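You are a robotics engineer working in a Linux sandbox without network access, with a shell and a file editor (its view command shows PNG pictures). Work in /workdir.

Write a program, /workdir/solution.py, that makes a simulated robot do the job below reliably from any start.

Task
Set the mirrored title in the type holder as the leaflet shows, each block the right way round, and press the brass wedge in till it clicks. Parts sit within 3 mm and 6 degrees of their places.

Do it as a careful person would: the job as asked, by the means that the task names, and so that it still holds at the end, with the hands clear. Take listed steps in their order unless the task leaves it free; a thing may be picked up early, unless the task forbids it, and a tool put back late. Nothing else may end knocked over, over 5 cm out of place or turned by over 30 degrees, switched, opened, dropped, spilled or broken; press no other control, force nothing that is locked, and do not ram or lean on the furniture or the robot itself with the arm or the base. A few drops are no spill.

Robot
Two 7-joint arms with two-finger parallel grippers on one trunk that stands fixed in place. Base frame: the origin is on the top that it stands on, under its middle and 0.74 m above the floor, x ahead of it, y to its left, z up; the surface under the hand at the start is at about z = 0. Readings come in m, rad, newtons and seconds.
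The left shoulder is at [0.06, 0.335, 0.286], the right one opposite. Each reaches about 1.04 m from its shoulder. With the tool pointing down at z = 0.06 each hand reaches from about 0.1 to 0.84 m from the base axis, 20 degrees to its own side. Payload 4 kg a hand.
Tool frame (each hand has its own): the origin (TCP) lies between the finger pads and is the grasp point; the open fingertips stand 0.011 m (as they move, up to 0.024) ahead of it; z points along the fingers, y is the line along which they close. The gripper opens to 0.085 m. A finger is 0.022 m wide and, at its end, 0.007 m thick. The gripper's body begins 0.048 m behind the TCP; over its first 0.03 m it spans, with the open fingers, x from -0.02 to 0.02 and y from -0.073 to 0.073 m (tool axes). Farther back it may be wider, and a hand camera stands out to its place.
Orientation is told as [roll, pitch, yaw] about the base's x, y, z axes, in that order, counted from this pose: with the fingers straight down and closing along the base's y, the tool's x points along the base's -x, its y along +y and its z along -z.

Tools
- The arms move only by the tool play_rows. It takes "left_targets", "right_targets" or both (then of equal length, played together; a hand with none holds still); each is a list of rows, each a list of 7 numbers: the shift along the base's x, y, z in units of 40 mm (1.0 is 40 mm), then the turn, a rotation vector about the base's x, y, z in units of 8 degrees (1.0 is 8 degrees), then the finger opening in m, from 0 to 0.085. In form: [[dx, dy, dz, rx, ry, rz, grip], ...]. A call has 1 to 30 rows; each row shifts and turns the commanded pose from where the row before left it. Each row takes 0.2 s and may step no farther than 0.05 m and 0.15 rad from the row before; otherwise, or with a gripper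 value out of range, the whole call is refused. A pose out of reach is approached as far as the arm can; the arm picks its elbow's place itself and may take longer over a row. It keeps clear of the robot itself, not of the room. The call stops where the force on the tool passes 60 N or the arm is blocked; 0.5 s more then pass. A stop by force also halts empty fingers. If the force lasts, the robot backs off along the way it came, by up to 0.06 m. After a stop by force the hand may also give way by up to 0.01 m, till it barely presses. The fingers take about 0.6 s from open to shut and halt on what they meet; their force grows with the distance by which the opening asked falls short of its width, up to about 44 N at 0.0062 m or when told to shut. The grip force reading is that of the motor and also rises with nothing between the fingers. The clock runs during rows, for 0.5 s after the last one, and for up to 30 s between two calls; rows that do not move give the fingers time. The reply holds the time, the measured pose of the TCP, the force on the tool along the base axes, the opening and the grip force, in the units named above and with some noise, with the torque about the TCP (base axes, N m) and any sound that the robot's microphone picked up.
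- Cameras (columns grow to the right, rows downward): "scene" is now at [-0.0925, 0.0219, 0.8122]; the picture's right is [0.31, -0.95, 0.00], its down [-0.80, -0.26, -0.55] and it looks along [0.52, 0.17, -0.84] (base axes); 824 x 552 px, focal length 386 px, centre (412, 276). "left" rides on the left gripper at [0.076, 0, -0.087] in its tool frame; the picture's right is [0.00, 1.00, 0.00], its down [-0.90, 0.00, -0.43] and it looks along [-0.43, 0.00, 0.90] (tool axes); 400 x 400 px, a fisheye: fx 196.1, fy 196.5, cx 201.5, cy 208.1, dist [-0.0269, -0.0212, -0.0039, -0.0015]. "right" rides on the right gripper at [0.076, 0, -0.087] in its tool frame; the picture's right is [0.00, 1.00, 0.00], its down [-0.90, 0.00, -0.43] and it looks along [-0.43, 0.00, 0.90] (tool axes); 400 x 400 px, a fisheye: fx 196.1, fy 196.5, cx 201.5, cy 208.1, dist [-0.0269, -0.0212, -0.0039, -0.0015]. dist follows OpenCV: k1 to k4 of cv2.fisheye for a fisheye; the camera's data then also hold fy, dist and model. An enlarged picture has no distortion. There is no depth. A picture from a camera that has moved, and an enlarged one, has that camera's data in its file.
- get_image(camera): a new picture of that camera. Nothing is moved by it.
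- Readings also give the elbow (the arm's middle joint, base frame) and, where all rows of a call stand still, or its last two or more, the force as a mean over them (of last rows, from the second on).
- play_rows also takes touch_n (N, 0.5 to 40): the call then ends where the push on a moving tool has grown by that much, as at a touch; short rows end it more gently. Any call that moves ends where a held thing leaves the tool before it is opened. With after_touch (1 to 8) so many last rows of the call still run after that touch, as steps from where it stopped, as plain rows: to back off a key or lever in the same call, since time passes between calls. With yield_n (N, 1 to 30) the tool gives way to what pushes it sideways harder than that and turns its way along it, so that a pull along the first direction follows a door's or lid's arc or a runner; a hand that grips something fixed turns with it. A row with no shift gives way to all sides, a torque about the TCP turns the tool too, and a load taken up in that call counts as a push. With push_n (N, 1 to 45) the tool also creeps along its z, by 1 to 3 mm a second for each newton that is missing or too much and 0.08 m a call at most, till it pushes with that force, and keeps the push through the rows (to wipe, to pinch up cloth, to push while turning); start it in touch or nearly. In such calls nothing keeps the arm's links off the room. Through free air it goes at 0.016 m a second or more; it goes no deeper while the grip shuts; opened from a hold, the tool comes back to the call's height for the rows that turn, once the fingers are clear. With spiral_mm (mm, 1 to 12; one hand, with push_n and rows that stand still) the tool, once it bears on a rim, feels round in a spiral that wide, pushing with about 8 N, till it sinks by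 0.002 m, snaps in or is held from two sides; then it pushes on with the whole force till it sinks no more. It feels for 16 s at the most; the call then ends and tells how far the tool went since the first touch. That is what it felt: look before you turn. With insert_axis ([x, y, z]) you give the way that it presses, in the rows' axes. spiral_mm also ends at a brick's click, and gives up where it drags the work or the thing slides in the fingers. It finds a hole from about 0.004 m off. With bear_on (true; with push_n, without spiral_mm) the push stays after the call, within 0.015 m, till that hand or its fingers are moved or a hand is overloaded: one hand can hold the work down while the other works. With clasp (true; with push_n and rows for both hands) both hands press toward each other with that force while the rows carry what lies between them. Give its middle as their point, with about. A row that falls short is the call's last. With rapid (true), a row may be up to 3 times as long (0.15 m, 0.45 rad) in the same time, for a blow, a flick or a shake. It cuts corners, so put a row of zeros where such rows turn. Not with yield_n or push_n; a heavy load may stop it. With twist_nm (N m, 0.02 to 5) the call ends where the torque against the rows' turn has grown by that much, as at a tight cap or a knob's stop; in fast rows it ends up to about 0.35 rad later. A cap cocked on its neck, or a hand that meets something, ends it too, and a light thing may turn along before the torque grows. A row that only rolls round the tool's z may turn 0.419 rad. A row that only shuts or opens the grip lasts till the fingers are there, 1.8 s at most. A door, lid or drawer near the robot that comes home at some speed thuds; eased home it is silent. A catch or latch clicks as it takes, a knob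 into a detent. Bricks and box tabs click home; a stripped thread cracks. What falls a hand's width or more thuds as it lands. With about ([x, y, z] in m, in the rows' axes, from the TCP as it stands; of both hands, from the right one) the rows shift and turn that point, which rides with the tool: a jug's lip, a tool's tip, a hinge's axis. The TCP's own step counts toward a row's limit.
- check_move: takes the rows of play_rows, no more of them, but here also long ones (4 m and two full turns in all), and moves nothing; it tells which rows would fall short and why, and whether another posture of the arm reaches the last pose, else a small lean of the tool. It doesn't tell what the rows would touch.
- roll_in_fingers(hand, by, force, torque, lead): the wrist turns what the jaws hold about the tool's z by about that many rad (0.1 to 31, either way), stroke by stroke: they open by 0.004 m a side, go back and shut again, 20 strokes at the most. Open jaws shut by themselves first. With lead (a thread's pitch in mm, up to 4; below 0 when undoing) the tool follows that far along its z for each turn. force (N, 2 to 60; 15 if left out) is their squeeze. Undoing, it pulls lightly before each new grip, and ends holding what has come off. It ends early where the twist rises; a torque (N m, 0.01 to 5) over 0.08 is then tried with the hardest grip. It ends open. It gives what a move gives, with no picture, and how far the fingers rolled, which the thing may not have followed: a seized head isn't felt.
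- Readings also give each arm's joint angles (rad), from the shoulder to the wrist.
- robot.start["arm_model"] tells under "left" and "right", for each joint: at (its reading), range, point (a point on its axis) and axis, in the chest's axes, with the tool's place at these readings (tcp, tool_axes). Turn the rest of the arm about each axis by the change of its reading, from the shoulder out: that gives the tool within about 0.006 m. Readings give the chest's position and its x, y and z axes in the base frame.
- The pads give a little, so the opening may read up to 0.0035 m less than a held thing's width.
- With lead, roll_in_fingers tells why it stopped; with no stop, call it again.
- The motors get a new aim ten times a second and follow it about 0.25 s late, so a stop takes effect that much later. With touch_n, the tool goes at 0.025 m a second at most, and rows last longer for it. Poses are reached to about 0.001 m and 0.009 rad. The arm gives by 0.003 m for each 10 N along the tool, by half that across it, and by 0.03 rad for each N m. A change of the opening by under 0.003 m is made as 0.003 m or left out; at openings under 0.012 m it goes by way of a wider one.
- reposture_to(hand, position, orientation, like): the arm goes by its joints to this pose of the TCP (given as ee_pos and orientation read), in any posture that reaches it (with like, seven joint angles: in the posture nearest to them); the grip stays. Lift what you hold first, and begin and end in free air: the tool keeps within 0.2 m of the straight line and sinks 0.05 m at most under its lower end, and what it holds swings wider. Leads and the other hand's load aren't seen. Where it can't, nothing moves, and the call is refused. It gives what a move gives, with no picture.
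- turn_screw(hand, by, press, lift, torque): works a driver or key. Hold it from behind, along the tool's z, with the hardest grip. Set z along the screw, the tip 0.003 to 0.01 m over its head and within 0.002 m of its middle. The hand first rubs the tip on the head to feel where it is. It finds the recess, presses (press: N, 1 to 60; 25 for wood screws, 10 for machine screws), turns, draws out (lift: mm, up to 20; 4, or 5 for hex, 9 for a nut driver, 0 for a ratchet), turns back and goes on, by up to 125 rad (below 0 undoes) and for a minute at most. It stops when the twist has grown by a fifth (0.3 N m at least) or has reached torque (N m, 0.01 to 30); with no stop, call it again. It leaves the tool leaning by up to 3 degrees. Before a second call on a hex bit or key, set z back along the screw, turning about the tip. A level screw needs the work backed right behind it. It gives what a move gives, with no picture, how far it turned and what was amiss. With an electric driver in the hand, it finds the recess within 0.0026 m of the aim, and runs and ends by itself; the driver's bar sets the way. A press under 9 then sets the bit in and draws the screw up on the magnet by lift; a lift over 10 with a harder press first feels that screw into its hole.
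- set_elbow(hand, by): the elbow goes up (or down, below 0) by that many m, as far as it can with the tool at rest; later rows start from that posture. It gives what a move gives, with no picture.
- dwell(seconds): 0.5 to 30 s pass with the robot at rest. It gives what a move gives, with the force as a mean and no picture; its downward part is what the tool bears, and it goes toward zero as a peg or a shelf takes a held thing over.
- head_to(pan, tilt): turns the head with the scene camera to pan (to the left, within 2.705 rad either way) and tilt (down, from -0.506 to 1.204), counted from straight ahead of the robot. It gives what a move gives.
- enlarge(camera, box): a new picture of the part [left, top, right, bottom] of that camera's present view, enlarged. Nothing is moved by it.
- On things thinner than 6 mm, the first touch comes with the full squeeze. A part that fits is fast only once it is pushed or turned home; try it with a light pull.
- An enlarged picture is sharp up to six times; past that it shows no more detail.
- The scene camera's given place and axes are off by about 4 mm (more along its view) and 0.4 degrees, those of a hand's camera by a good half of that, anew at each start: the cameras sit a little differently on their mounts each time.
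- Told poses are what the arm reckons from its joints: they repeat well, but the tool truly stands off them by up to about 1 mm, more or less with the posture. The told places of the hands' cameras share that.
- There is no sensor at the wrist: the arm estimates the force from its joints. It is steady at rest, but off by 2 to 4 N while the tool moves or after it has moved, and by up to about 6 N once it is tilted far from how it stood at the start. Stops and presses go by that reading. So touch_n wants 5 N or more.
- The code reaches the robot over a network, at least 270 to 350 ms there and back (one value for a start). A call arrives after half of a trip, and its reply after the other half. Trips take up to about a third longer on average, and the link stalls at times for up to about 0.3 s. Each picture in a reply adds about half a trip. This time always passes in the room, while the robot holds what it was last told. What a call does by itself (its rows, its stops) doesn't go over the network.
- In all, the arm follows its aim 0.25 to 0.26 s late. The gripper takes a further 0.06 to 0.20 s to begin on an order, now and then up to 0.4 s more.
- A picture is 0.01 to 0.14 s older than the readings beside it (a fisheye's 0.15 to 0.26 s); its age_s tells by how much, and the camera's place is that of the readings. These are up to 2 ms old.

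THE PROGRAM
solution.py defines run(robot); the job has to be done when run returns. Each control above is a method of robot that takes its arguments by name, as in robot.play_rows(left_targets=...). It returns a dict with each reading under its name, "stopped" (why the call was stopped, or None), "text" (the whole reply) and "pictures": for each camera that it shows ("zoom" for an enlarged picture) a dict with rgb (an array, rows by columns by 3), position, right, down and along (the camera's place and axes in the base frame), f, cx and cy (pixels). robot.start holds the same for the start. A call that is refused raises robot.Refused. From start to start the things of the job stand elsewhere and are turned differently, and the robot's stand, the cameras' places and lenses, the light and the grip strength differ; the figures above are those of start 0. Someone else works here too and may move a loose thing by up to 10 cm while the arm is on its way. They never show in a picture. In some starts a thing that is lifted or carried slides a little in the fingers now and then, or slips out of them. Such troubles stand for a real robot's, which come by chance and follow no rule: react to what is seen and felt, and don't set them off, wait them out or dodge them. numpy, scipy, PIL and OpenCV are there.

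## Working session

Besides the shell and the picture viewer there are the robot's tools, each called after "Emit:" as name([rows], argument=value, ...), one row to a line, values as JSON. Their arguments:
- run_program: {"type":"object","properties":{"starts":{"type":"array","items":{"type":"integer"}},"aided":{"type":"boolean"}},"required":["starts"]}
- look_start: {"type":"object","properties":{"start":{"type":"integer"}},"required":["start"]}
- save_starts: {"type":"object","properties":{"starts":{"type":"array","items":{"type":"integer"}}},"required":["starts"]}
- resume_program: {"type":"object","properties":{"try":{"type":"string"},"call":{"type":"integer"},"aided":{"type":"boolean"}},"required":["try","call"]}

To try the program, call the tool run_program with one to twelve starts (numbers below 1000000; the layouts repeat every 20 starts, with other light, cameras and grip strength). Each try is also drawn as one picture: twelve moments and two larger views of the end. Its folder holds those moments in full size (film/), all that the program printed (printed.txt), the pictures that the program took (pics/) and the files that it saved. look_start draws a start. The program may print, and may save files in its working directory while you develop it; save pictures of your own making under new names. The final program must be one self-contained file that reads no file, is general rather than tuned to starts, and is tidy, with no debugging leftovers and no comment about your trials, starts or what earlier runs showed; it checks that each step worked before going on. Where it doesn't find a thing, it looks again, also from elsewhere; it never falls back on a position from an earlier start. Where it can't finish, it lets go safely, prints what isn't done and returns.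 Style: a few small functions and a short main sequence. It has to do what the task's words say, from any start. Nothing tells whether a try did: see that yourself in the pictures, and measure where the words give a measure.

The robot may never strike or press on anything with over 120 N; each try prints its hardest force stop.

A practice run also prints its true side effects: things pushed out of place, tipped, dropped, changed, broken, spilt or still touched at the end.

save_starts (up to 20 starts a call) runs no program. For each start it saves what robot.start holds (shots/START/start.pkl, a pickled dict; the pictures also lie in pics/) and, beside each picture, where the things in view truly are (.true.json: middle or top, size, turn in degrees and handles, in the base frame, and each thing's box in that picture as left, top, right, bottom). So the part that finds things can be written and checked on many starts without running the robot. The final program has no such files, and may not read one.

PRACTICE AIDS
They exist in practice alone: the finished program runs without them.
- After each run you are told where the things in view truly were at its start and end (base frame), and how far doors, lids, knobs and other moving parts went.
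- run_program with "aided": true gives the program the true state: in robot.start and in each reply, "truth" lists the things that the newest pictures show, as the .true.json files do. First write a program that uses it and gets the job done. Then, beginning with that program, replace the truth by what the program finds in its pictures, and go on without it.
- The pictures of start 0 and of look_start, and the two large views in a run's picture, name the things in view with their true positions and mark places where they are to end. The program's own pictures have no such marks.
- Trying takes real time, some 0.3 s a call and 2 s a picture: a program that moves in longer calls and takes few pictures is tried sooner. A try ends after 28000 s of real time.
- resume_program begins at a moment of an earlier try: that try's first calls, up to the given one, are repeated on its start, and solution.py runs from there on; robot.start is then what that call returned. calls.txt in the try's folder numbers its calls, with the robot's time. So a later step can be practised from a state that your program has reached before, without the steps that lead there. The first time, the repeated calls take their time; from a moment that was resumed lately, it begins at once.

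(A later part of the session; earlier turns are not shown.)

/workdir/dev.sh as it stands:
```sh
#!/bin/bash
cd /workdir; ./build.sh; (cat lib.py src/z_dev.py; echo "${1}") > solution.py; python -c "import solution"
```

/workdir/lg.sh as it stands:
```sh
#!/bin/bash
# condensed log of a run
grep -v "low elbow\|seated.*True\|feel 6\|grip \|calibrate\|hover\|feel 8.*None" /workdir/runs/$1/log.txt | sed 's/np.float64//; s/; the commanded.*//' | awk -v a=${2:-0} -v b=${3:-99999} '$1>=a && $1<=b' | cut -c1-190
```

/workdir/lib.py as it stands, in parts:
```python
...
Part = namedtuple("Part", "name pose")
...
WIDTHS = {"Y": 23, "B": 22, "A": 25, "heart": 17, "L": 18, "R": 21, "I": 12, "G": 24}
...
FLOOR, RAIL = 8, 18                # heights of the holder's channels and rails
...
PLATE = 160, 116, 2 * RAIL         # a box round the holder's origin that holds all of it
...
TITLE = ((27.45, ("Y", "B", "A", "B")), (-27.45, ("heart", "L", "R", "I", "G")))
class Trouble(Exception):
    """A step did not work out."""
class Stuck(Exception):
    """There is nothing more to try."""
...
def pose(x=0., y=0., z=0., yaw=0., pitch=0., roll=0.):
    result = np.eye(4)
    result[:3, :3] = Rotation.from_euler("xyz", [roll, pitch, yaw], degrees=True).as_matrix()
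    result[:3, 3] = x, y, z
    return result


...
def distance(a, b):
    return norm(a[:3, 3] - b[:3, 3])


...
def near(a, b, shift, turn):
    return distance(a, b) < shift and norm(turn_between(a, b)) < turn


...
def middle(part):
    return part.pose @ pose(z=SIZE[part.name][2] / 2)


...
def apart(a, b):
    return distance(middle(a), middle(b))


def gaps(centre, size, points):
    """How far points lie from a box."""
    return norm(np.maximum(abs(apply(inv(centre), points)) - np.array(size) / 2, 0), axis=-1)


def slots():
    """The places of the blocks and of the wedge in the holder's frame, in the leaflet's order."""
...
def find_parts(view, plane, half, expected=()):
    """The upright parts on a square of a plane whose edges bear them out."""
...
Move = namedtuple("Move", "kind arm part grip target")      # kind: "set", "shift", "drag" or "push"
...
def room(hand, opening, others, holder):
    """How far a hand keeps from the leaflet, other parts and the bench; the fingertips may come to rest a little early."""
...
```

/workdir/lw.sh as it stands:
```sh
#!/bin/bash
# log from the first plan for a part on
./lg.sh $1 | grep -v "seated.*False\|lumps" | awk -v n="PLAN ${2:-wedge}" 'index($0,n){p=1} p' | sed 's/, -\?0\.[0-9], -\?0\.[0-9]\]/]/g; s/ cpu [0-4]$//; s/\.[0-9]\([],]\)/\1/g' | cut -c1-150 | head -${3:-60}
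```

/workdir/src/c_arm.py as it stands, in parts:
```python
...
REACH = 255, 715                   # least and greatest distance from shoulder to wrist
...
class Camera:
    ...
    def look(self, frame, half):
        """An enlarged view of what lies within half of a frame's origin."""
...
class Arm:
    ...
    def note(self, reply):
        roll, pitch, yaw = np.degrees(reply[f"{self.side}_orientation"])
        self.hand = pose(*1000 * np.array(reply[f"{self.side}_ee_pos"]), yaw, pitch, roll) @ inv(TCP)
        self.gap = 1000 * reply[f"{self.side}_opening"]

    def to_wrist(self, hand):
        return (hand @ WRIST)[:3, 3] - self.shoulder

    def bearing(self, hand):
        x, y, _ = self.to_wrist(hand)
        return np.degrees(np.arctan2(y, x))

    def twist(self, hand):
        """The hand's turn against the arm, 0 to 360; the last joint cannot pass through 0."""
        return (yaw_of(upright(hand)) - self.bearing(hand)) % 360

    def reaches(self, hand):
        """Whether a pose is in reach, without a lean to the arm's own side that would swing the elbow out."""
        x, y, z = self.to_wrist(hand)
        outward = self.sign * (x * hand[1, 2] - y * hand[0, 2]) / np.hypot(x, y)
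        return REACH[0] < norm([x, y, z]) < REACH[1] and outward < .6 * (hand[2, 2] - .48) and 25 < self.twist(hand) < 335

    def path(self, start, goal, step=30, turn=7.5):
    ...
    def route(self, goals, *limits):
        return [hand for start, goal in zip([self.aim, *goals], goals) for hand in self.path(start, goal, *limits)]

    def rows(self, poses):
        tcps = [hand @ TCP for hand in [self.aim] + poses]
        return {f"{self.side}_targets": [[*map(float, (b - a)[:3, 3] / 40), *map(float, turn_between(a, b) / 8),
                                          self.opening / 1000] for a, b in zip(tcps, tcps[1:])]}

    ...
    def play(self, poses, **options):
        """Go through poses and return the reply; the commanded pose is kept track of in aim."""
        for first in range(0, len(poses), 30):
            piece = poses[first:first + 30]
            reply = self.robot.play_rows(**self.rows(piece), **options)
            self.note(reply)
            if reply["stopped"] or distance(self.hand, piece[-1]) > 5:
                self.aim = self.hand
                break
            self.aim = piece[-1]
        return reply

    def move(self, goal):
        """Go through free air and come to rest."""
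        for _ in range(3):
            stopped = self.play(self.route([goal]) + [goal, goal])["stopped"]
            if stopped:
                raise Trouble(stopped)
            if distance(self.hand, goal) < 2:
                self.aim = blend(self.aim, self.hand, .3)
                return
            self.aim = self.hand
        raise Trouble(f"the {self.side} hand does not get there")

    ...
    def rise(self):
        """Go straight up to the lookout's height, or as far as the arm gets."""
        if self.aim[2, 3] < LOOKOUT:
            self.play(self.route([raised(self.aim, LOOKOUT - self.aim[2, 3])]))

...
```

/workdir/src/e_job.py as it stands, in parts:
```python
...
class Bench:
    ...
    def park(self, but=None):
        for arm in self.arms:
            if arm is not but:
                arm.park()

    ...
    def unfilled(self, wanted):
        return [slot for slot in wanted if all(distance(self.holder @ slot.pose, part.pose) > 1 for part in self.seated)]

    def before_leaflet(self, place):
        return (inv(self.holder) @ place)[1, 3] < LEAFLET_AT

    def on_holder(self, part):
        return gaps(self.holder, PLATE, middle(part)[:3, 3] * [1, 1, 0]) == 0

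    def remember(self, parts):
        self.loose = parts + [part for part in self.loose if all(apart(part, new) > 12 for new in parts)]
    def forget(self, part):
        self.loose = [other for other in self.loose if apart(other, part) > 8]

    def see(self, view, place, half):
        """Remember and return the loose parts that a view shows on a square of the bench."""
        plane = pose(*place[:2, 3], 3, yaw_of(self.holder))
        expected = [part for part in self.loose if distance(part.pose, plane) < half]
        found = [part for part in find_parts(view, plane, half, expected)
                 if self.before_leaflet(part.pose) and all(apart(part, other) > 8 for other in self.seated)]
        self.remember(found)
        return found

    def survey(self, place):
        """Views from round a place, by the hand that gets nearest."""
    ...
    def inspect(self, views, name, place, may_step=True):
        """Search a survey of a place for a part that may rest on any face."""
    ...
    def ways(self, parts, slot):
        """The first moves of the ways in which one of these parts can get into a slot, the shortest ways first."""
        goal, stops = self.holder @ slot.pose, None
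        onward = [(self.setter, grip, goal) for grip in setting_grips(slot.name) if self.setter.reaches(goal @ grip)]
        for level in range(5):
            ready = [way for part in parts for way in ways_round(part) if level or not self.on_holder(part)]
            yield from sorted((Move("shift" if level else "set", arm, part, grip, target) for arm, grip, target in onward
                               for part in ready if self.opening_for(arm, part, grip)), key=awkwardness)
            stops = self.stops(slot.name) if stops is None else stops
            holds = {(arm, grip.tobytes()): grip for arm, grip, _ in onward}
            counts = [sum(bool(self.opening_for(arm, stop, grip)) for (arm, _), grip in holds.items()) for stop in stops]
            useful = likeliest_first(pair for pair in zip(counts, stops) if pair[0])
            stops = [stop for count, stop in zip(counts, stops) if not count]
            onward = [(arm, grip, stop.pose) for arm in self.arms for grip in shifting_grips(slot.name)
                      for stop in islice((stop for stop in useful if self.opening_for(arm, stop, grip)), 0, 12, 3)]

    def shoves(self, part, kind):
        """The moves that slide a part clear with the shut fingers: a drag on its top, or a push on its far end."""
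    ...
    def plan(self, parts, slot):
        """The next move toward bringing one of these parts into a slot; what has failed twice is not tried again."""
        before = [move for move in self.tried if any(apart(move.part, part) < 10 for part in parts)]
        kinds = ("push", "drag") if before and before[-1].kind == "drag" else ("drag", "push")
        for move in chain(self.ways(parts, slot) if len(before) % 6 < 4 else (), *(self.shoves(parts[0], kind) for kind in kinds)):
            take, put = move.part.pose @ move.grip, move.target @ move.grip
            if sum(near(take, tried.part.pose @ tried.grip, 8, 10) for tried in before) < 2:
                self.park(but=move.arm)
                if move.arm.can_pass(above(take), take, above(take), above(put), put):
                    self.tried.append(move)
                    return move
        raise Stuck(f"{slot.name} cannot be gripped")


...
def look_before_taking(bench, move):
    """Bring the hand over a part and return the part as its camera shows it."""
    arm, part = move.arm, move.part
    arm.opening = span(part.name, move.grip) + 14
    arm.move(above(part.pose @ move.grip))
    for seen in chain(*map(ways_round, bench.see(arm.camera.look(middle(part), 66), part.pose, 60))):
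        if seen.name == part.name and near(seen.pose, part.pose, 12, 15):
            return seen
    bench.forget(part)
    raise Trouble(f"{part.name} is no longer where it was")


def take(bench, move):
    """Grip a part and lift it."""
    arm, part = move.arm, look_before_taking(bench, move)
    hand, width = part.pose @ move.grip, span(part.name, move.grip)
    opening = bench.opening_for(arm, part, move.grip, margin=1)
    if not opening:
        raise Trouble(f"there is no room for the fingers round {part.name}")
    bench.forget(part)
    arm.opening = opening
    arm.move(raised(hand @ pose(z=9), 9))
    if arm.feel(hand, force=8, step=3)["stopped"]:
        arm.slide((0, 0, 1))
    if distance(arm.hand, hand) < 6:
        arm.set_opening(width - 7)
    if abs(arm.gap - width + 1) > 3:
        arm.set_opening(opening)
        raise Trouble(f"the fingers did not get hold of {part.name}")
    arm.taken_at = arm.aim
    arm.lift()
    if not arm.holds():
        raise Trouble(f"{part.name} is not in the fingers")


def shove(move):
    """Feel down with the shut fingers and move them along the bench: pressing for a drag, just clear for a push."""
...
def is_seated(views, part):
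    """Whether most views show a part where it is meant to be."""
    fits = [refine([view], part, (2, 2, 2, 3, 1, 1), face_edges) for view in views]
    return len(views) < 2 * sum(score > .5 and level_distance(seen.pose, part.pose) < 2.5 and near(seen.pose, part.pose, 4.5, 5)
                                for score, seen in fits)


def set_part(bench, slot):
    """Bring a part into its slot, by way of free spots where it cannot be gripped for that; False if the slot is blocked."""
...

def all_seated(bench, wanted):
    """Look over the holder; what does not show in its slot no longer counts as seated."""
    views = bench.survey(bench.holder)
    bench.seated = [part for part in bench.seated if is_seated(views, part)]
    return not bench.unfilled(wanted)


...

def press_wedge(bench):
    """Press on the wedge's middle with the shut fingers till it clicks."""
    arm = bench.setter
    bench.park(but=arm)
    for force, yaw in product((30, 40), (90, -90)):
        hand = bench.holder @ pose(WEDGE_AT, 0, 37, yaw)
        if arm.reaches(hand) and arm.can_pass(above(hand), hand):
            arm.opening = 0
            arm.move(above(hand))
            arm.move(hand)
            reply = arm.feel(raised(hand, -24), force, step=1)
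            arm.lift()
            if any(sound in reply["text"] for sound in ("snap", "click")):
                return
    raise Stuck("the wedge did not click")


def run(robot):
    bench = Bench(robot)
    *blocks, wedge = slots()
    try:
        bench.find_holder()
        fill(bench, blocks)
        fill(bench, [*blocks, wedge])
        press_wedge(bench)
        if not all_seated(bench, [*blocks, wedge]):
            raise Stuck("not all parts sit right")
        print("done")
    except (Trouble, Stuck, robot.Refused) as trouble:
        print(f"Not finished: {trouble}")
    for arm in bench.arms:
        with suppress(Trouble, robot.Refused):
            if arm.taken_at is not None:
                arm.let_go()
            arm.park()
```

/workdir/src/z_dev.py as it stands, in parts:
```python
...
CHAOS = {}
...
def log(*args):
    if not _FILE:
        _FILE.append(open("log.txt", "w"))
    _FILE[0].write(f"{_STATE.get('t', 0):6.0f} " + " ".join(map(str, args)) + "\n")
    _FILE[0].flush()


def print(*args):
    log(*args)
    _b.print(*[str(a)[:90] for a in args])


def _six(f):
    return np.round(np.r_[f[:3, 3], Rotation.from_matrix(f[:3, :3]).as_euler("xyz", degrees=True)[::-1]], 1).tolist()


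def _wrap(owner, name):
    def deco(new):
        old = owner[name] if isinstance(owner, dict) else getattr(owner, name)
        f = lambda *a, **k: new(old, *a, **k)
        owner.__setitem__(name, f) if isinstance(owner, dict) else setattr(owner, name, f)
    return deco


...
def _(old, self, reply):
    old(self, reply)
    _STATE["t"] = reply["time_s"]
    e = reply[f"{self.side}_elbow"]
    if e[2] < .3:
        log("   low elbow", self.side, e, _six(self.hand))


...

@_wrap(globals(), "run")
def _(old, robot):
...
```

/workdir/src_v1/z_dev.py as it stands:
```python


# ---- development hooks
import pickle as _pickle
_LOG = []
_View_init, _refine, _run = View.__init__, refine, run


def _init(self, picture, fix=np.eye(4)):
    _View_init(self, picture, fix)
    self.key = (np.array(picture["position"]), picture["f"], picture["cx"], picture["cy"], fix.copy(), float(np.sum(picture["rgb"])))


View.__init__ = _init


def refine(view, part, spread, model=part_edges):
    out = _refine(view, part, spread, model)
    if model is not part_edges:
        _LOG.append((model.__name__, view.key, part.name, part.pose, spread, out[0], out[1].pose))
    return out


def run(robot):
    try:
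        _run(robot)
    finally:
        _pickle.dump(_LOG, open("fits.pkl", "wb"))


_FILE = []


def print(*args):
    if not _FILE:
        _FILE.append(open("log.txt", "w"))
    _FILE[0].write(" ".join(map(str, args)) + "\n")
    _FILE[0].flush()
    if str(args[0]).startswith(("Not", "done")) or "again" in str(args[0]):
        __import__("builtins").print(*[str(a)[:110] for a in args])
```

Emit:
resume_program(try="024_start30", call=289)

```text
start 30: the program ran to its end; ended at 744 s after 17 calls; force stops 0; side effects: none; picture: runs/027_start30/film.png
truly, at the start (base frame, m): type block middle [0.287, 0.093, 0.018], turned 51.0 degrees; type block middle [0.376, 0.079, 0.018], turned 69.0 degrees; type block middle [0.367, 0.164, 0.018], turned -172.0 degrees; type block middle [0.24, 0.136, 0.018], turned -134.0 degrees; type block middle [0.326, 0.136, 0.018], turned -128.0 degrees; type block middle [0.413, 0.307, 0.012], turned -113.0 degrees; type block middle [0.279, 0.179, 0.018], turned 49.0 degrees; type block middle [0.335, 0.05, 0.018], turned -131.0 degrees; type block middle [0.477, 0.203, 0.012], turned -48.0 degrees; locking wedge middle [0.25, 0.052, 0.017], turned -132.0 degrees; leaflet middle [0.582, -0.031, 0.133], turned -135.0 degrees; type board middle [0.313, 0.122, 0.005], turned -132.0 degrees; leaflet middle [0.278, -0.335, 0.133], turned -135.0 degrees
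truly, at the end (base frame, m): type block middle [0.215, -0.051, 0.02], turned -135.0 degrees; type block middle [0.166, -0.099, 0.02], turned -135.0 degrees; type block middle [0.182, -0.083, 0.02], turned -135.0 degrees; type block middle [0.199, -0.067, 0.02], turned -135.0 degrees; type block middle [0.178, -0.01, 0.02], turned -135.0 degrees; type block middle [0.166, -0.022, 0.02], turned -135.0 degrees; type block middle [0.152, -0.036, 0.02], turned -135.0 degrees; type block middle [0.14, -0.048, 0.02], turned 45.0 degrees; type block middle [0.127, -0.061, 0.02], turned -135.0 degrees; locking wedge middle [0.281, -0.037, 0.006], turned -133.0 degrees; type board middle [0.317, 0.126, 0.005], turned -132.0 degrees; leaflet middle [0.278, -0.335, 0.133], turned -135.0 degrees; leaflet middle [0.582, -0.031, 0.133], turned -135.0 degrees; tie ribbon middle [0.048, -0.183, 0.001]
start 688.6 tw 180 [292.5 -51.1 109.7] [7, 37, -63, 116, 41, 53, -42] out 174 z 340 
elbow 691.8 tw 180 [292.5 -51.1 109.8] [30, 24, -26, 116, 15, 43, -15] out 63 z 386 
rm can: row 1 chest position: [0.0002, -0.0001, 0.2858] chest axes: [[1.0, 0.0, 0.0], [0.0, 1.0, 0.0], [0.0, 0.0, 1.0]] head pan, tilt: [0.449, 1.051]
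elbow 693.6 tw 180 [292.5 -51.1 109.7] [47, 21, -4, 117, 2, 42, -2] out 15 z 392 
rm can: row 1 chest position: [0.0002, -0.0001, 0.2858] chest axes: [[1.0, 0.0, 0.0], [0.0, 1.0, 0.0], [0.0, 0.0, 1.0]] head pan, tilt: [0.449, 1.051]
0 694.8 tw 180 [292.5 -51.1 109.7] [47, 21, -4, 117, 2, 42, -2] out 15 z 391 
115 699.0 tw 295 [292.6 -51.1 109.3] [23, 26, -36, 116, 21, 44, 94] out 88 z 379 
0 703.2 tw 180 [293.  -51.6 110. ] [47, 21, -4, 117, 2, 42, -2] out 14 z 392 
-115 707.4 tw 65 [292.7 -51.6 109.2] [68, 22, 24, 118, -13, 42, -101] out -45 z 389 
0 711.6 tw 180 [292.3 -51.4 109.4] [47, 22, -4, 117, 2, 42, -2] out 14 z 391 
home 715.4 tw 180 [ 311.4 -185.   480.1] [33, -1, 3, 71, 0, 110, 0] out 6 z 421 
back 719.2 tw 180 [291.9 -51.5 109.3] [47, 22, -5, 117, 3, 42, -3] out 16 z 391 
home 723.0 tw 180 [ 311.2 -185.1  480.2] [33, -1, 3, 71, 0, 110, 0] out 6 z 421 
back 726.8 tw 65 [292.7 -51.  109.4] [52, 21, 2, 117, -1, 41, -114] out 1 z 392 
mid 731.0 tw 180 [292.9 -51.3 110.3] [30, 24, -27, 116, 16, 43, -16] out 64 z 385 
home 734.9 tw 180 [ 311.4 -185.   479.5] [10, -1, -19, 71, 0, 110, 1] out 4 z 421 
back 739.7 tw 295 [291.7 -51.3 109. ] [24, 26, -35, 116, 21, 44, 94] out 87 z 380 
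mid 743.9 tw 180 [292.8 -51.6 108.9] [46, 22, -6, 117, 3, 41, -3] out 17 z 391
```

```bash
cd /workdir; python - <<'E'
s=open('src/c_arm.py').read()
s=s.replace('''        self.gap = 1000 * reply[f"{self.side}_opening"]
''','''        self.gap = 1000 * reply[f"{self.side}_opening"]
        self.elbow = 1000 * np.array(reply[f"{self.side}_elbow"]) - self.shoulder
''')
s=s.replace('''    def reaches(self, hand):
        """Whether a pose is in reach, without a lean to the arm's own side that would swing the elbow out."""
        x, y, z = self.to_wrist(hand)
        outward = self.sign * (x * hand[1, 2] - y * hand[0, 2]) / np.hypot(x, y)
        return REACH[0] < norm([x, y, z]) < REACH[1] and outward < .6 * (hand[2, 2] - .48) and 25 < self.twist(hand) < 335
''','''    def outward(self, hand):
        """The level direction across the arm, to its own side."""
        return self.sign * pose(yaw=self.bearing(hand))[:3, 1]

    def reaches(self, hand):
        """Whether a pose is in reach, without an outward lean that would swing the elbow out."""
        return (REACH[0] < norm(self.to_wrist(hand)) < REACH[1] and 25 < self.twist(hand) < 335
                and self.outward(hand) @ hand[:3, 2] < .6 * (hand[2, 2] - .48))

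    def tuck_elbow(self):
        """Raise an elbow that has drifted outward, where it could meet the room."""
        for _ in range(3):
            if self.elbow @ self.outward(self.hand) > 75:
                with suppress(self.robot.Refused):
                    self.note(self.robot.set_elbow(hand=self.side, by=.2))
''')
s=s.replace('''        for first in range(0, len(poses), 30):
            piece = poses[first:first + 30]
''','''        for first in range(0, len(poses), 30):
            piece = poses[first:first + 30]
''')
s=s.replace('''        for _ in range(3):
            stopped = self.play(self.route([goal]) + [goal, goal])["stopped"]
            if stopped:
                raise Trouble(stopped)
''','''        for _ in range(3):
            stopped = self.play(self.route([goal]) + [goal, goal])["stopped"]
            if stopped:
                raise Trouble(stopped)
''')
s=s.replace('''        for first in range(0, len(poses), 30):
            piece = poses[first:first + 30]
            reply = self.robot.play_rows(**self.rows(piece), **options)
''','''        for first in range(0, len(poses), 20):
            piece = poses[first:first + 20]
            if not near(self.aim, piece[-1], 60, 20):
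                self.tuck_elbow()
            reply = self.robot.play_rows(**self.rows(piece), **options)
''')
open('src/c_arm.py','w').write(s)

s=open('src/e_job.py').read()
s=s.replace('''    def on_holder(self, part):
        return gaps(self.holder, PLATE, middle(part)[:3, 3] * [1, 1, 0]) == 0

''','''    def may_be_loose(self, part):
        """Whether a find is neither a picture in the leaflet, nor sunk into the holder, nor a seated part."""
        return (self.before_leaflet(part.pose) and gaps(self.holder, (*PLATE[:2], 30), middle(part)[:3, 3]) > 0
                and all(apart(part, other) > 8 for other in self.seated))

''')
s=s.replace('''        found = [part for part in find_parts(view, plane, half, expected)
                 if self.before_leaflet(part.pose) and all(apart(part, other) > 8 for other in self.seated)]
''','''        found = list(filter(self.may_be_loose, find_parts(view, plane, half, expected)))
''')
s=s.replace("if level or not self.on_holder(part)]","if level or part.pose[2, 3] < RAIL - 4]")
s=s.replace('''        kinds = ("push", "drag") if before and before[-1].kind == "drag" else ("drag", "push")
        for move in chain(self.ways(parts, slot) if len(before) % 6 < 4 else (), *(self.shoves(parts[0], kind) for kind in kinds)):
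''','''        kinds = sorted(("push", "drag") if slot.name == "wedge" else ("drag", "push"), key=[move.kind for move in before].count)
        for move in chain(self.ways(parts, slot) if len(before) % 5 < 3 else (), *(self.shoves(parts[0], kind) for kind in kinds)):
''')
a=s.index('    for seen in chain(*map(ways_round, bench.see('); b=s.index('    bench.forget(part)\n    raise Trouble(f"{part.name} is no longer')
s=s[:a]+'''    view = arm.camera.look(middle(part), 66)
    there = [seen for seen in bench.see(view, part.pose, 60) if apart(seen, part) < 12]
    score, faint = refine([view], part, (2, 2, 2, 3, .5, .5))
    for seen in chain(*map(ways_round, there or [faint] * int(score > .5))):
        if seen.name == part.name and near(seen.pose, part.pose, 12, 15):
            return seen
'''+s[b:]
s=s.replace("if distance(arm.hand, hand) < 6:","if distance(arm.hand, hand) < 4.5:")
a=s.index("def all_seated("); b=s.index("def press_wedge(")
s=s[:a]+'''def astray(bench):
    """The parts that were seated and that a look over the holder does not show in their slots."""
    views = bench.survey(bench.holder)
    return [part for part in bench.seated if not is_seated(views, part)]


def close_rows(bench):
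    """Push the blocks of each row, which a knock may have spread, back toward the left wall."""
    arm = bench.setter
    bench.park(but=arm)
    for y, _ in TITLE:
        row = [part for part in bench.seated if abs((inv(bench.holder) @ part.pose)[1, 3] - y) < 1]
        for last in sorted(row, key=lambda part: (inv(bench.holder) @ part.pose)[0, 3])[-1:]:
            grips = [pose(WIDTHS[last.name] / 2 + 11, 0, 14, yaw) for yaw in (180, 0)]
            grip = max(grips, key=lambda grip: arm.reaches(last.pose @ grip))
            with suppress(Trouble):
                shove(Move("push", arm, Part(last.name, last.pose @ pose(18)), grip, last.pose))
            arm.rise()


def fill(bench, wanted):
    """Set the parts of these slots in their order, till a look shows them all seated."""
    for _ in range(4):
        if all(set_part(bench, slot) for slot in bench.unfilled(wanted)) and not astray(bench):
            return
        close_rows(bench)
        for part in astray(bench):
            bench.seated = [other for other in bench.seated if other is not part]
            bench.inspect(bench.survey(part.pose), part.name, part.pose)
    raise Stuck("not all parts sit right")


'''+s[b:]
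s=s.replace("if not all_seated(bench, [*blocks, wedge]):","if astray(bench):")
open('src/e_job.py','w').write(s)

s=open('src/z_dev.py').read()
s=s.replace('''    e = reply[f"{self.side}_elbow"]
    if e[2] < .3:
        log("   low elbow", self.side, e, _six(self.hand))
''','''    out = self.elbow @ self.outward(self.hand)
    if out > 150:
        log("   elbow out", self.side, round(out), _six(self.hand))
    if "blocked" in str(reply["stopped"]):
        print("BLOCKED", reply["stopped"][28:])
''')
s=s.replace('''@_wrap(globals(), "run")''','''@_wrap(globals(), "set_part")
def _(old, bench, slot):
    if slot.name == "wedge" and CHAOS.pop("spread", None):
        for part in bench.seated[3], bench.seated[2], bench.seated[8]:
            shove(Move("drag", bench.setter, part, pose(0, 0, 23, 180), part.pose @ pose(9)))
            bench.setter.rise()
    return old(bench, slot)


@_wrap(globals(), "close_rows")
def _(old, bench):
    log("CLOSE ROWS")
    return old(bench)


@_wrap(globals(), "run")''')
open('src/z_dev.py','w').write(s)
E
./dev.sh 'CHAOS.update(spread=True, wedge=[None,35])'; sed -n '/^def set_part/,/^def astray/p' src/e_job.py
```

```text
def set_part(bench, slot):
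    """Bring a part into its slot, by way of free spots where it cannot be gripped for that; False if the slot is blocked."""
    placed = Part(slot.name, bench.holder @ slot.pose)
    arm, hunch = None, bench.arms[1].home      # the left arm hides the bench there from the head
    bench.tried = []
    for _ in range(20):
        try:
            if arm:
                hunch = arm.let_go()
                views = bench.survey(hunch)
                if is_seated(views, placed):
                    break
                bench.inspect(views, slot.name, hunch)
            move = bench.plan(bench.find(slot.name, hunch), slot)
            arm = move.arm
            if move.kind in ("drag", "push"):
                shove(move)
            elif move.kind == "shift":
                take(bench, move)
                arm.put_down(move.target @ move.grip)
            else:
                take(bench, move)
                if not insert(arm, bench.holder, slot, move.grip):
                    arm.let_go()
                    return False
                if is_seated([arm.camera.look(raised(placed.pose, BODY), 55)], placed):
                    break
        except (Trouble, bench.robot.Refused) as trouble:
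            print(f"{trouble}; trying again")
    else:
        raise Stuck(f"{slot.name} could not be set")
    bench.forget(placed)
    bench.seated.append(placed)
    return True


def astray(bench):
```

Emit:
run_program(starts=[24,30], aided=true)

```text
start 24: the program ran to its end; ended at 1448 s after 632 calls; force stops 0; side effects: none; picture: runs/028_start24/film.png
truly, at the start (base frame, m): type block middle [0.37, 0.076, 0.018], turned 27.0 degrees; type block middle [0.47, 0.086, 0.018], turned -138.0 degrees; type block middle [0.465, 0.172, 0.018], turned -136.0 degrees; type block middle [0.338, 0.134, 0.018], turned -136.0 degrees; type block middle [0.407, 0.141, 0.018], turned 47.0 degrees; type block middle [0.372, 0.285, 0.012], turned -39.0 degrees; type block middle [0.378, 0.199, 0.018], turned -78.0 degrees; type block middle [0.429, 0.044, 0.018], turned -133.0 degrees; type block middle [0.55, 0.226, 0.012], turned 169.0 degrees; locking wedge middle [0.344, 0.049, 0.017], turned -134.0 degrees; leaflet middle [0.618, 0.004, 0.133], turned -135.0 degrees; type board middle [0.41, 0.116, 0.005], turned -134.0 degrees; leaflet middle [0.314, -0.3, 0.133], turned -135.0 degrees
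truly, at the end (base frame, m): type block middle [0.25, -0.015, 0.02], turned -135.0 degrees; type block middle [0.2, -0.064, 0.02], turned -135.0 degrees; type block middle [0.217, -0.048, 0.02], turned -135.0 degrees; type block middle [0.234, -0.031, 0.02], turned -135.0 degrees; type block middle [0.213, 0.026, 0.02], turned -135.0 degrees; type block middle [0.201, 0.013, 0.02], turned -135.0 degrees; type block middle [0.187, -0.001, 0.02], turned -135.0 degrees; type block middle [0.176, -0.012, 0.02], turned 45.0 degrees; type block middle [0.162, -0.025, 0.02], turned -135.0 degrees; locking wedge middle [0.168, -0.058, 0.019], turned 45.0 degrees; leaflet middle [0.314, -0.3, 0.133], turned -135.0 degrees
CHAOS drop of wedge; trying again
wedge is no longer where it was; trying again
wedge is no longer where it was; trying again
done

start 30: the program ran to its end; ended at 1887 s after 763 calls; force stops 1, the hardest at 60 N; side effects: none; picture: runs/028_start30/film.png
truly, at the start (base frame, m): type block middle [0.287, 0.093, 0.018], turned 51.0 degrees; type block middle [0.376, 0.079, 0.018], turned 69.0 degrees; type block middle [0.367, 0.164, 0.018], turned -172.0 degrees; type block middle [0.24, 0.136, 0.018], turned -134.0 degrees; type block middle [0.326, 0.136, 0.018], turned -128.0 degrees; type block middle [0.413, 0.307, 0.012], turned -113.0 degrees; type block middle [0.279, 0.179, 0.018], turned 49.0 degrees; type block middle [0.335, 0.05, 0.018], turned -131.0 degrees; type block middle [0.477, 0.203, 0.012], turned -48.0 degrees; locking wedge middle [0.25, 0.052, 0.017], turned -132.0 degrees; leaflet middle [0.582, -0.031, 0.133], turned -135.0 degrees; type board middle [0.313, 0.122, 0.005], turned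 -132.0 degrees; leaflet middle [0.278, -0.335, 0.133], turned -135.0 degrees
truly, at the end (base frame, m): type block middle [0.215, -0.051, 0.02], turned -135.0 degrees; type block middle [0.163, -0.103, 0.02], turned -135.0 degrees; type block middle [0.179, -0.087, 0.02], turned -135.0 degrees; type block middle [0.199, -0.066, 0.02], turned -135.0 degrees; type block middle [0.179, -0.01, 0.02], turned -135.0 degrees; type block middle [0.166, -0.022, 0.02], turned -135.0 degrees; type block middle [0.152, -0.036, 0.02], turned -135.0 degrees; type block middle [0.141, -0.047, 0.02], turned 45.0 degrees; type block middle [0.124, -0.064, 0.02], turned -135.0 degrees; locking wedge middle [0.3, 0.115, 0.048], turned -134.0 degrees; leaflet middle [0.278, -0.335, 0.133], turned -135.0 degrees
CHAOS drop of wedge; trying again
the fingers did not get hold of wedge; trying again
the fingers did not get hold of wedge; trying again
the fingers did not get hold of wedge; trying again
the fingers did not get hold of wedge; trying again
the fingers did not get hold of wedge; trying again
the fingers did not get hold of wedge; trying again
the fingers did not get hold of wedge; trying again
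the fingers did not get hold of wedge; trying again
Not finished: wedge could not be set
```

```bash
cd /workdir; grep -c "elbow out" runs/028_*/log.txt; ./lw.sh 028_start24 | head -30; echo; ./lw.sh 028_start30 wedge 75
```

```text
runs/028_start24/log.txt:7
runs/028_start30/log.txt:8
   569 PLAN wedge right set 11.4 [345, 48, 4, -44] -> [168, -57, 8, -45] leans 0 0
   632 CHAOS drop of wedge; trying again
   670    stray wedge [([240, -4, 37, -50, 0, 90], (0.82))]
   695 PLAN wedge right shift 21.0 [240, -4, 37, 129, -0, -90] -> [357, 88, 45, -70, -90, 25] leans 45 45
   748    stray wedge [([356, 88, 48, 100, -89, -143], (0.8))]
   768 PLAN wedge right shift 11.4 [356, 88, 48, 100, -89, -143] -> [222, 166, 3, -135] leans 45 45
   774 wedge is no longer where it was; trying again
   791    stray wedge [([356, 88, 48, 101, -89, -145], (0.73))]
   808 PLAN wedge right shift 11.4 [356, 88, 48, 101, -89, -145] -> [222, 166, 3, -135] leans 45 45
   814 wedge is no longer where it was; trying again
   830    stray wedge [([356, 88, 48, -84, 89, 139], (0.74))]
   852 PLAN wedge right shift 11.4 [356, 88, 48, 95, -89, -139] -> [222, 166, 3, -135] leans 45 45
   904    stray wedge [([224, 163, 0, -135, -0, 10], (0.72))]
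   904 PLAN wedge right set 11.4 [224, 163, 0, -135, -0, 10] -> [168, -57, 8, -45] leans 10 0
   990 CLOSE ROWS
  1008    feel 15 [0] None 
  1028    feel 15 [0] None 
  1118    elbow out left 188 [337, 475, 132, 107]
  1258    elbow out left 209 [203, 99, 114, 9]
  1258    short left [203, 99, 114, 9] [185, 90, 110, 2] 9] left joints allow a turn about the tool's z of: [2.094, -4.189] chest position: [-0, 0.000
  1259    elbow out left 209 [202, 99, 115, 9]
  1259    short left [202, 99, 115, 9] [185, 90, 110, 2] 9] left joints allow a turn about the tool's z of: [2.094, -4.189] chest position: [-0, 0.000
  1260    elbow out left 206 [202, 97, 114, 9]
  1260    short left [202, 97, 114, 9] [185, 90, 110, 2] 9] left joints allow a turn about the tool's z of: [2.094, -4.189] chest position: [-0, 0.000
  1261    elbow out left 206 [202, 97, 115, 9]
  1263    elbow out left 206 [202, 97, 115, 9]
  1264    elbow out left 206 [202, 97, 115, 9]
  1315    stray wedge [([223, 164, 0, -134, 0, -1], (0.82))]
  1315 PLAN wedge right set 11.4 [223, 164, 0, -134, 0, -1] -> [168, -57, 8, -45] leans 1 0
  1416    feel 30 [0, -0, 15] stopped in row 19 (right hand) SNAP

   624 PLAN wedge right set 11.4 [251, 49, 0, -42] -> [133, -93, 8, -45] leans 0 0
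   684 CHAOS drop of wedge; trying again
   697    stray wedge [([234, 25, 8, 137, 0, -99], (0.74))]
   718 PLAN wedge right push 77.3 [234, 25, 8, 137, 0, -99] -> [211, 45, 8, 137, 0, -99] leans 0 0 cpu 6
   742    feel 15 [-0] None 
   756    stray wedge [([233, 26, 8, 137, 0, -101], (0.87))]
   776 PLAN wedge right drag 77.6 [233, 26, 8, 137, 0, -101] -> [268, 61, 8, 137, 0, -101] leans 0 0 cpu 5
   802    feel 15 [0] None 
   816    elbow out right 152 [261, 53, 109, -2]
   838    stray wedge [([239, 33, 8, -41, -0, 101], (0.86))]
   857 PLAN wedge right shift 21.0 [239, 33, 8, 138, 0, -101] -> [286, 87, 45, 168, -90, 146] leans 46 45
   877 the fingers did not get hold of wedge; trying again
   893    stray wedge [([225, 17, 5, 138, 0, 85], (0.79))]
   916 PLAN wedge right push 77.4 [225, 17, 5, 138, 0, 85] -> [201, 37, 5, 138, 0, 85] leans 0 0
   934    feel 15 [-0] None 
   948    stray wedge [([239, 32, 8, 138, 0, -101], (0.85))]
   970 PLAN wedge right drag 77.9 [239, 32, 8, 138, 0, -101] -> [274, 68, 8, 138, 0, -101] leans 0 0
   991    feel 15 [0] None 
  1006    elbow out right 161 [268, 60, 109, -3]
  1028    stray wedge [([232, 24, 6, -41, -0, -87], (0.83))]
  1049 PLAN wedge right shift 21.0 [232, 24, 6, 138, 0, 87] -> [110, 95, 45, 168, -90, -123] leans 45 45
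  1069 the fingers did not get hold of wedge; trying again
  1086    stray wedge [([245, 39, 8, -41, -0, 101], (0.72))]
  1108 PLAN wedge right push 78.3 [245, 39, 8, -41, -0, 101] -> [222, 59, 8, -41, -0, 101] leans 0 0
  1125    feel 15 [-0] None 
  1139    stray wedge [([245, 39, 8, -41, 0, 101], (0.85))]
  1161 PLAN wedge right shift 21.0 [245, 39, 8, 138, -0, -101] -> [301, 143, 8, 44, -0, -90] leans 12 0 cpu 6
  1178    short right [238, 31, 9, -41, 0, 11] [239, 31, 3, -41, 0, 11] 1] stops so far: 1, the hardest at 60 N stopped in row 1 (right hand): the for
  1180 the fingers did not get hold of wedge; trying again
  1199    stray wedge [([248, 42, 7, 138, 0, -99], (0.81))]
  1222 PLAN wedge right drag 78.0 [248, 42, 7, 138, 0, -99] -> [283, 77, 7, 138, 0, -99] leans 0 0
  1243    feel 15 [0] None 
  1281    stray wedge [([237, 30, 5, 138, 0, 86], (0.86))]
  1297 PLAN wedge right push 77.3 [237, 30, 5, 138, 0, 86] -> [214, 51, 5, 138, 0, 86] leans 0 0
  1314    feel 15 [-0] None 
  1328    stray wedge [([237, 30, 6, 138, 0, 85], (0.81))]
  1349 PLAN wedge right shift 21.0 [237, 30, 6, 138, 0, 85] -> [307, 105, 45, 168, -90, -78] leans 45 45
  1370 the fingers did not get hold of wedge; trying again
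  1386    stray wedge [([250, 45, 8, -41, -0, 101], (0.73))]
  1407 PLAN wedge right shift 21.0 [250, 45, 8, 138, 0, -101] -> [329, 129, 8, 44, -0, -90] leans 12 0 cpu 5
  1422    feel 8 [0, 0, 3] stopped in row 6 (right hand): 
  1427 the fingers did not get hold of wedge; trying again
  1446    stray wedge [([253, 48, 8, 138, -0, -99], (0.81))]
  1466 PLAN wedge right push 78.1 [253, 48, 8, 138, -0, -99] -> [230, 69, 8, 138, -0, -99] leans 0 0
  1483    feel 15 [-0] None 
  1498    elbow out right 150 [265, 22, 109, -5]
  1498    stray wedge [([253, 49, 8, 138, 0, -102], (0.85))]
  1522 PLAN wedge right shift 21.0 [253, 49, 8, 138, 0, -102] -> [301, 101, 45, 168, -90, 146] leans 47 45
  1534    feel 8 [-1, 1, 5] stopped in row 6 (right hand): 
  1537 the fingers did not get hold of wedge; trying again
  1553    stray wedge [([252, 49, 8, -41, -0, 101], (0.75))]
  1574 PLAN wedge right shift 21.0 [252, 49, 8, 138, 0, -101] -> [308, 151, 8, 44, -0, -90] leans 11 0 cpu 5
  1590    feel 8 [0, 0, 4] stopped in row 7 (right hand): 
  1593 the fingers did not get hold of wedge; trying again
  1612    stray wedge [([239, 33, 5, 138, 0, 86], (0.69))]
  1631 PLAN wedge left shift 21.0 [239, 33, 5, -41, -0, -86] -> [301, 101, 45, 168, -90, 146] leans 45 45
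  1660 the fingers did not get hold of wedge; trying again
  1688    elbow out right 151 [259, 27, 108, -4]
  1688    stray wedge [([251, 47, 7, 138, 0, -98], (0.84))]
  1708 PLAN wedge right drag 77.8 [251, 47, 7, 138, 0, -98] -> [286, 82, 7, 138, 0, -98] leans 0 0
  1729    feel 15 [0] None 
  1766    stray wedge [([256, 53, 7, 138, 0, -97], (0.81))]
  1785 PLAN wedge right drag 77.7 [256, 53, 7, 138, 0, -97] -> [235, 40, 7, 138, 0, -97] leans 0 0
  1802    feel 15 [1, 1, 1] None 
  1819    stray wedge [([236, 42, 7, -39, -0, 98], (0.91))]
  1840 PLAN wedge right shift 21.0 [236, 42, 7, 140, 0, -98] -> [308, 108, 45, 168, -90, 146] leans 46 45
  1878 Not finished: wedge could not be set
```

```bash
cd /workdir; ls; wc -l src/*.py; cat build.sh dev.sh
```

```text
base.py
build.sh
dbg.py
dev.sh
explore2.py
explore3.py
explore4.py
glyph0.py
glyph1.py
keep_v1.py
lg.sh
lib.py
lw.sh
meas.py
meas2.py
pics
runs
sheet.py
shots
solution.py
src
src_v1
start0
t1.py
t10.py
t11.py
t12.py
t13.py
t14.py
t15.py
t16.py
t17.py
t18.py
t19.py
t2.py
t3.py
t4.py
t5.py
t6.py
t7.py
t8.py
t9.py
t_col.py
topple_data.py
util.py
v
  160 src/a_model.py
  371 src/b_see.py
  227 src/c_arm.py
   60 src/d_plan.py
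  379 src/e_job.py
  177 src/z_dev.py
 1374 total
#!/bin/bash
cd /workdir; cat src/[a-e]_*.py > lib.py
#!/bin/bash
cd /workdir; ./build.sh; (cat lib.py src/z_dev.py; echo "${1}") > solution.py; python -c "import solution"
```

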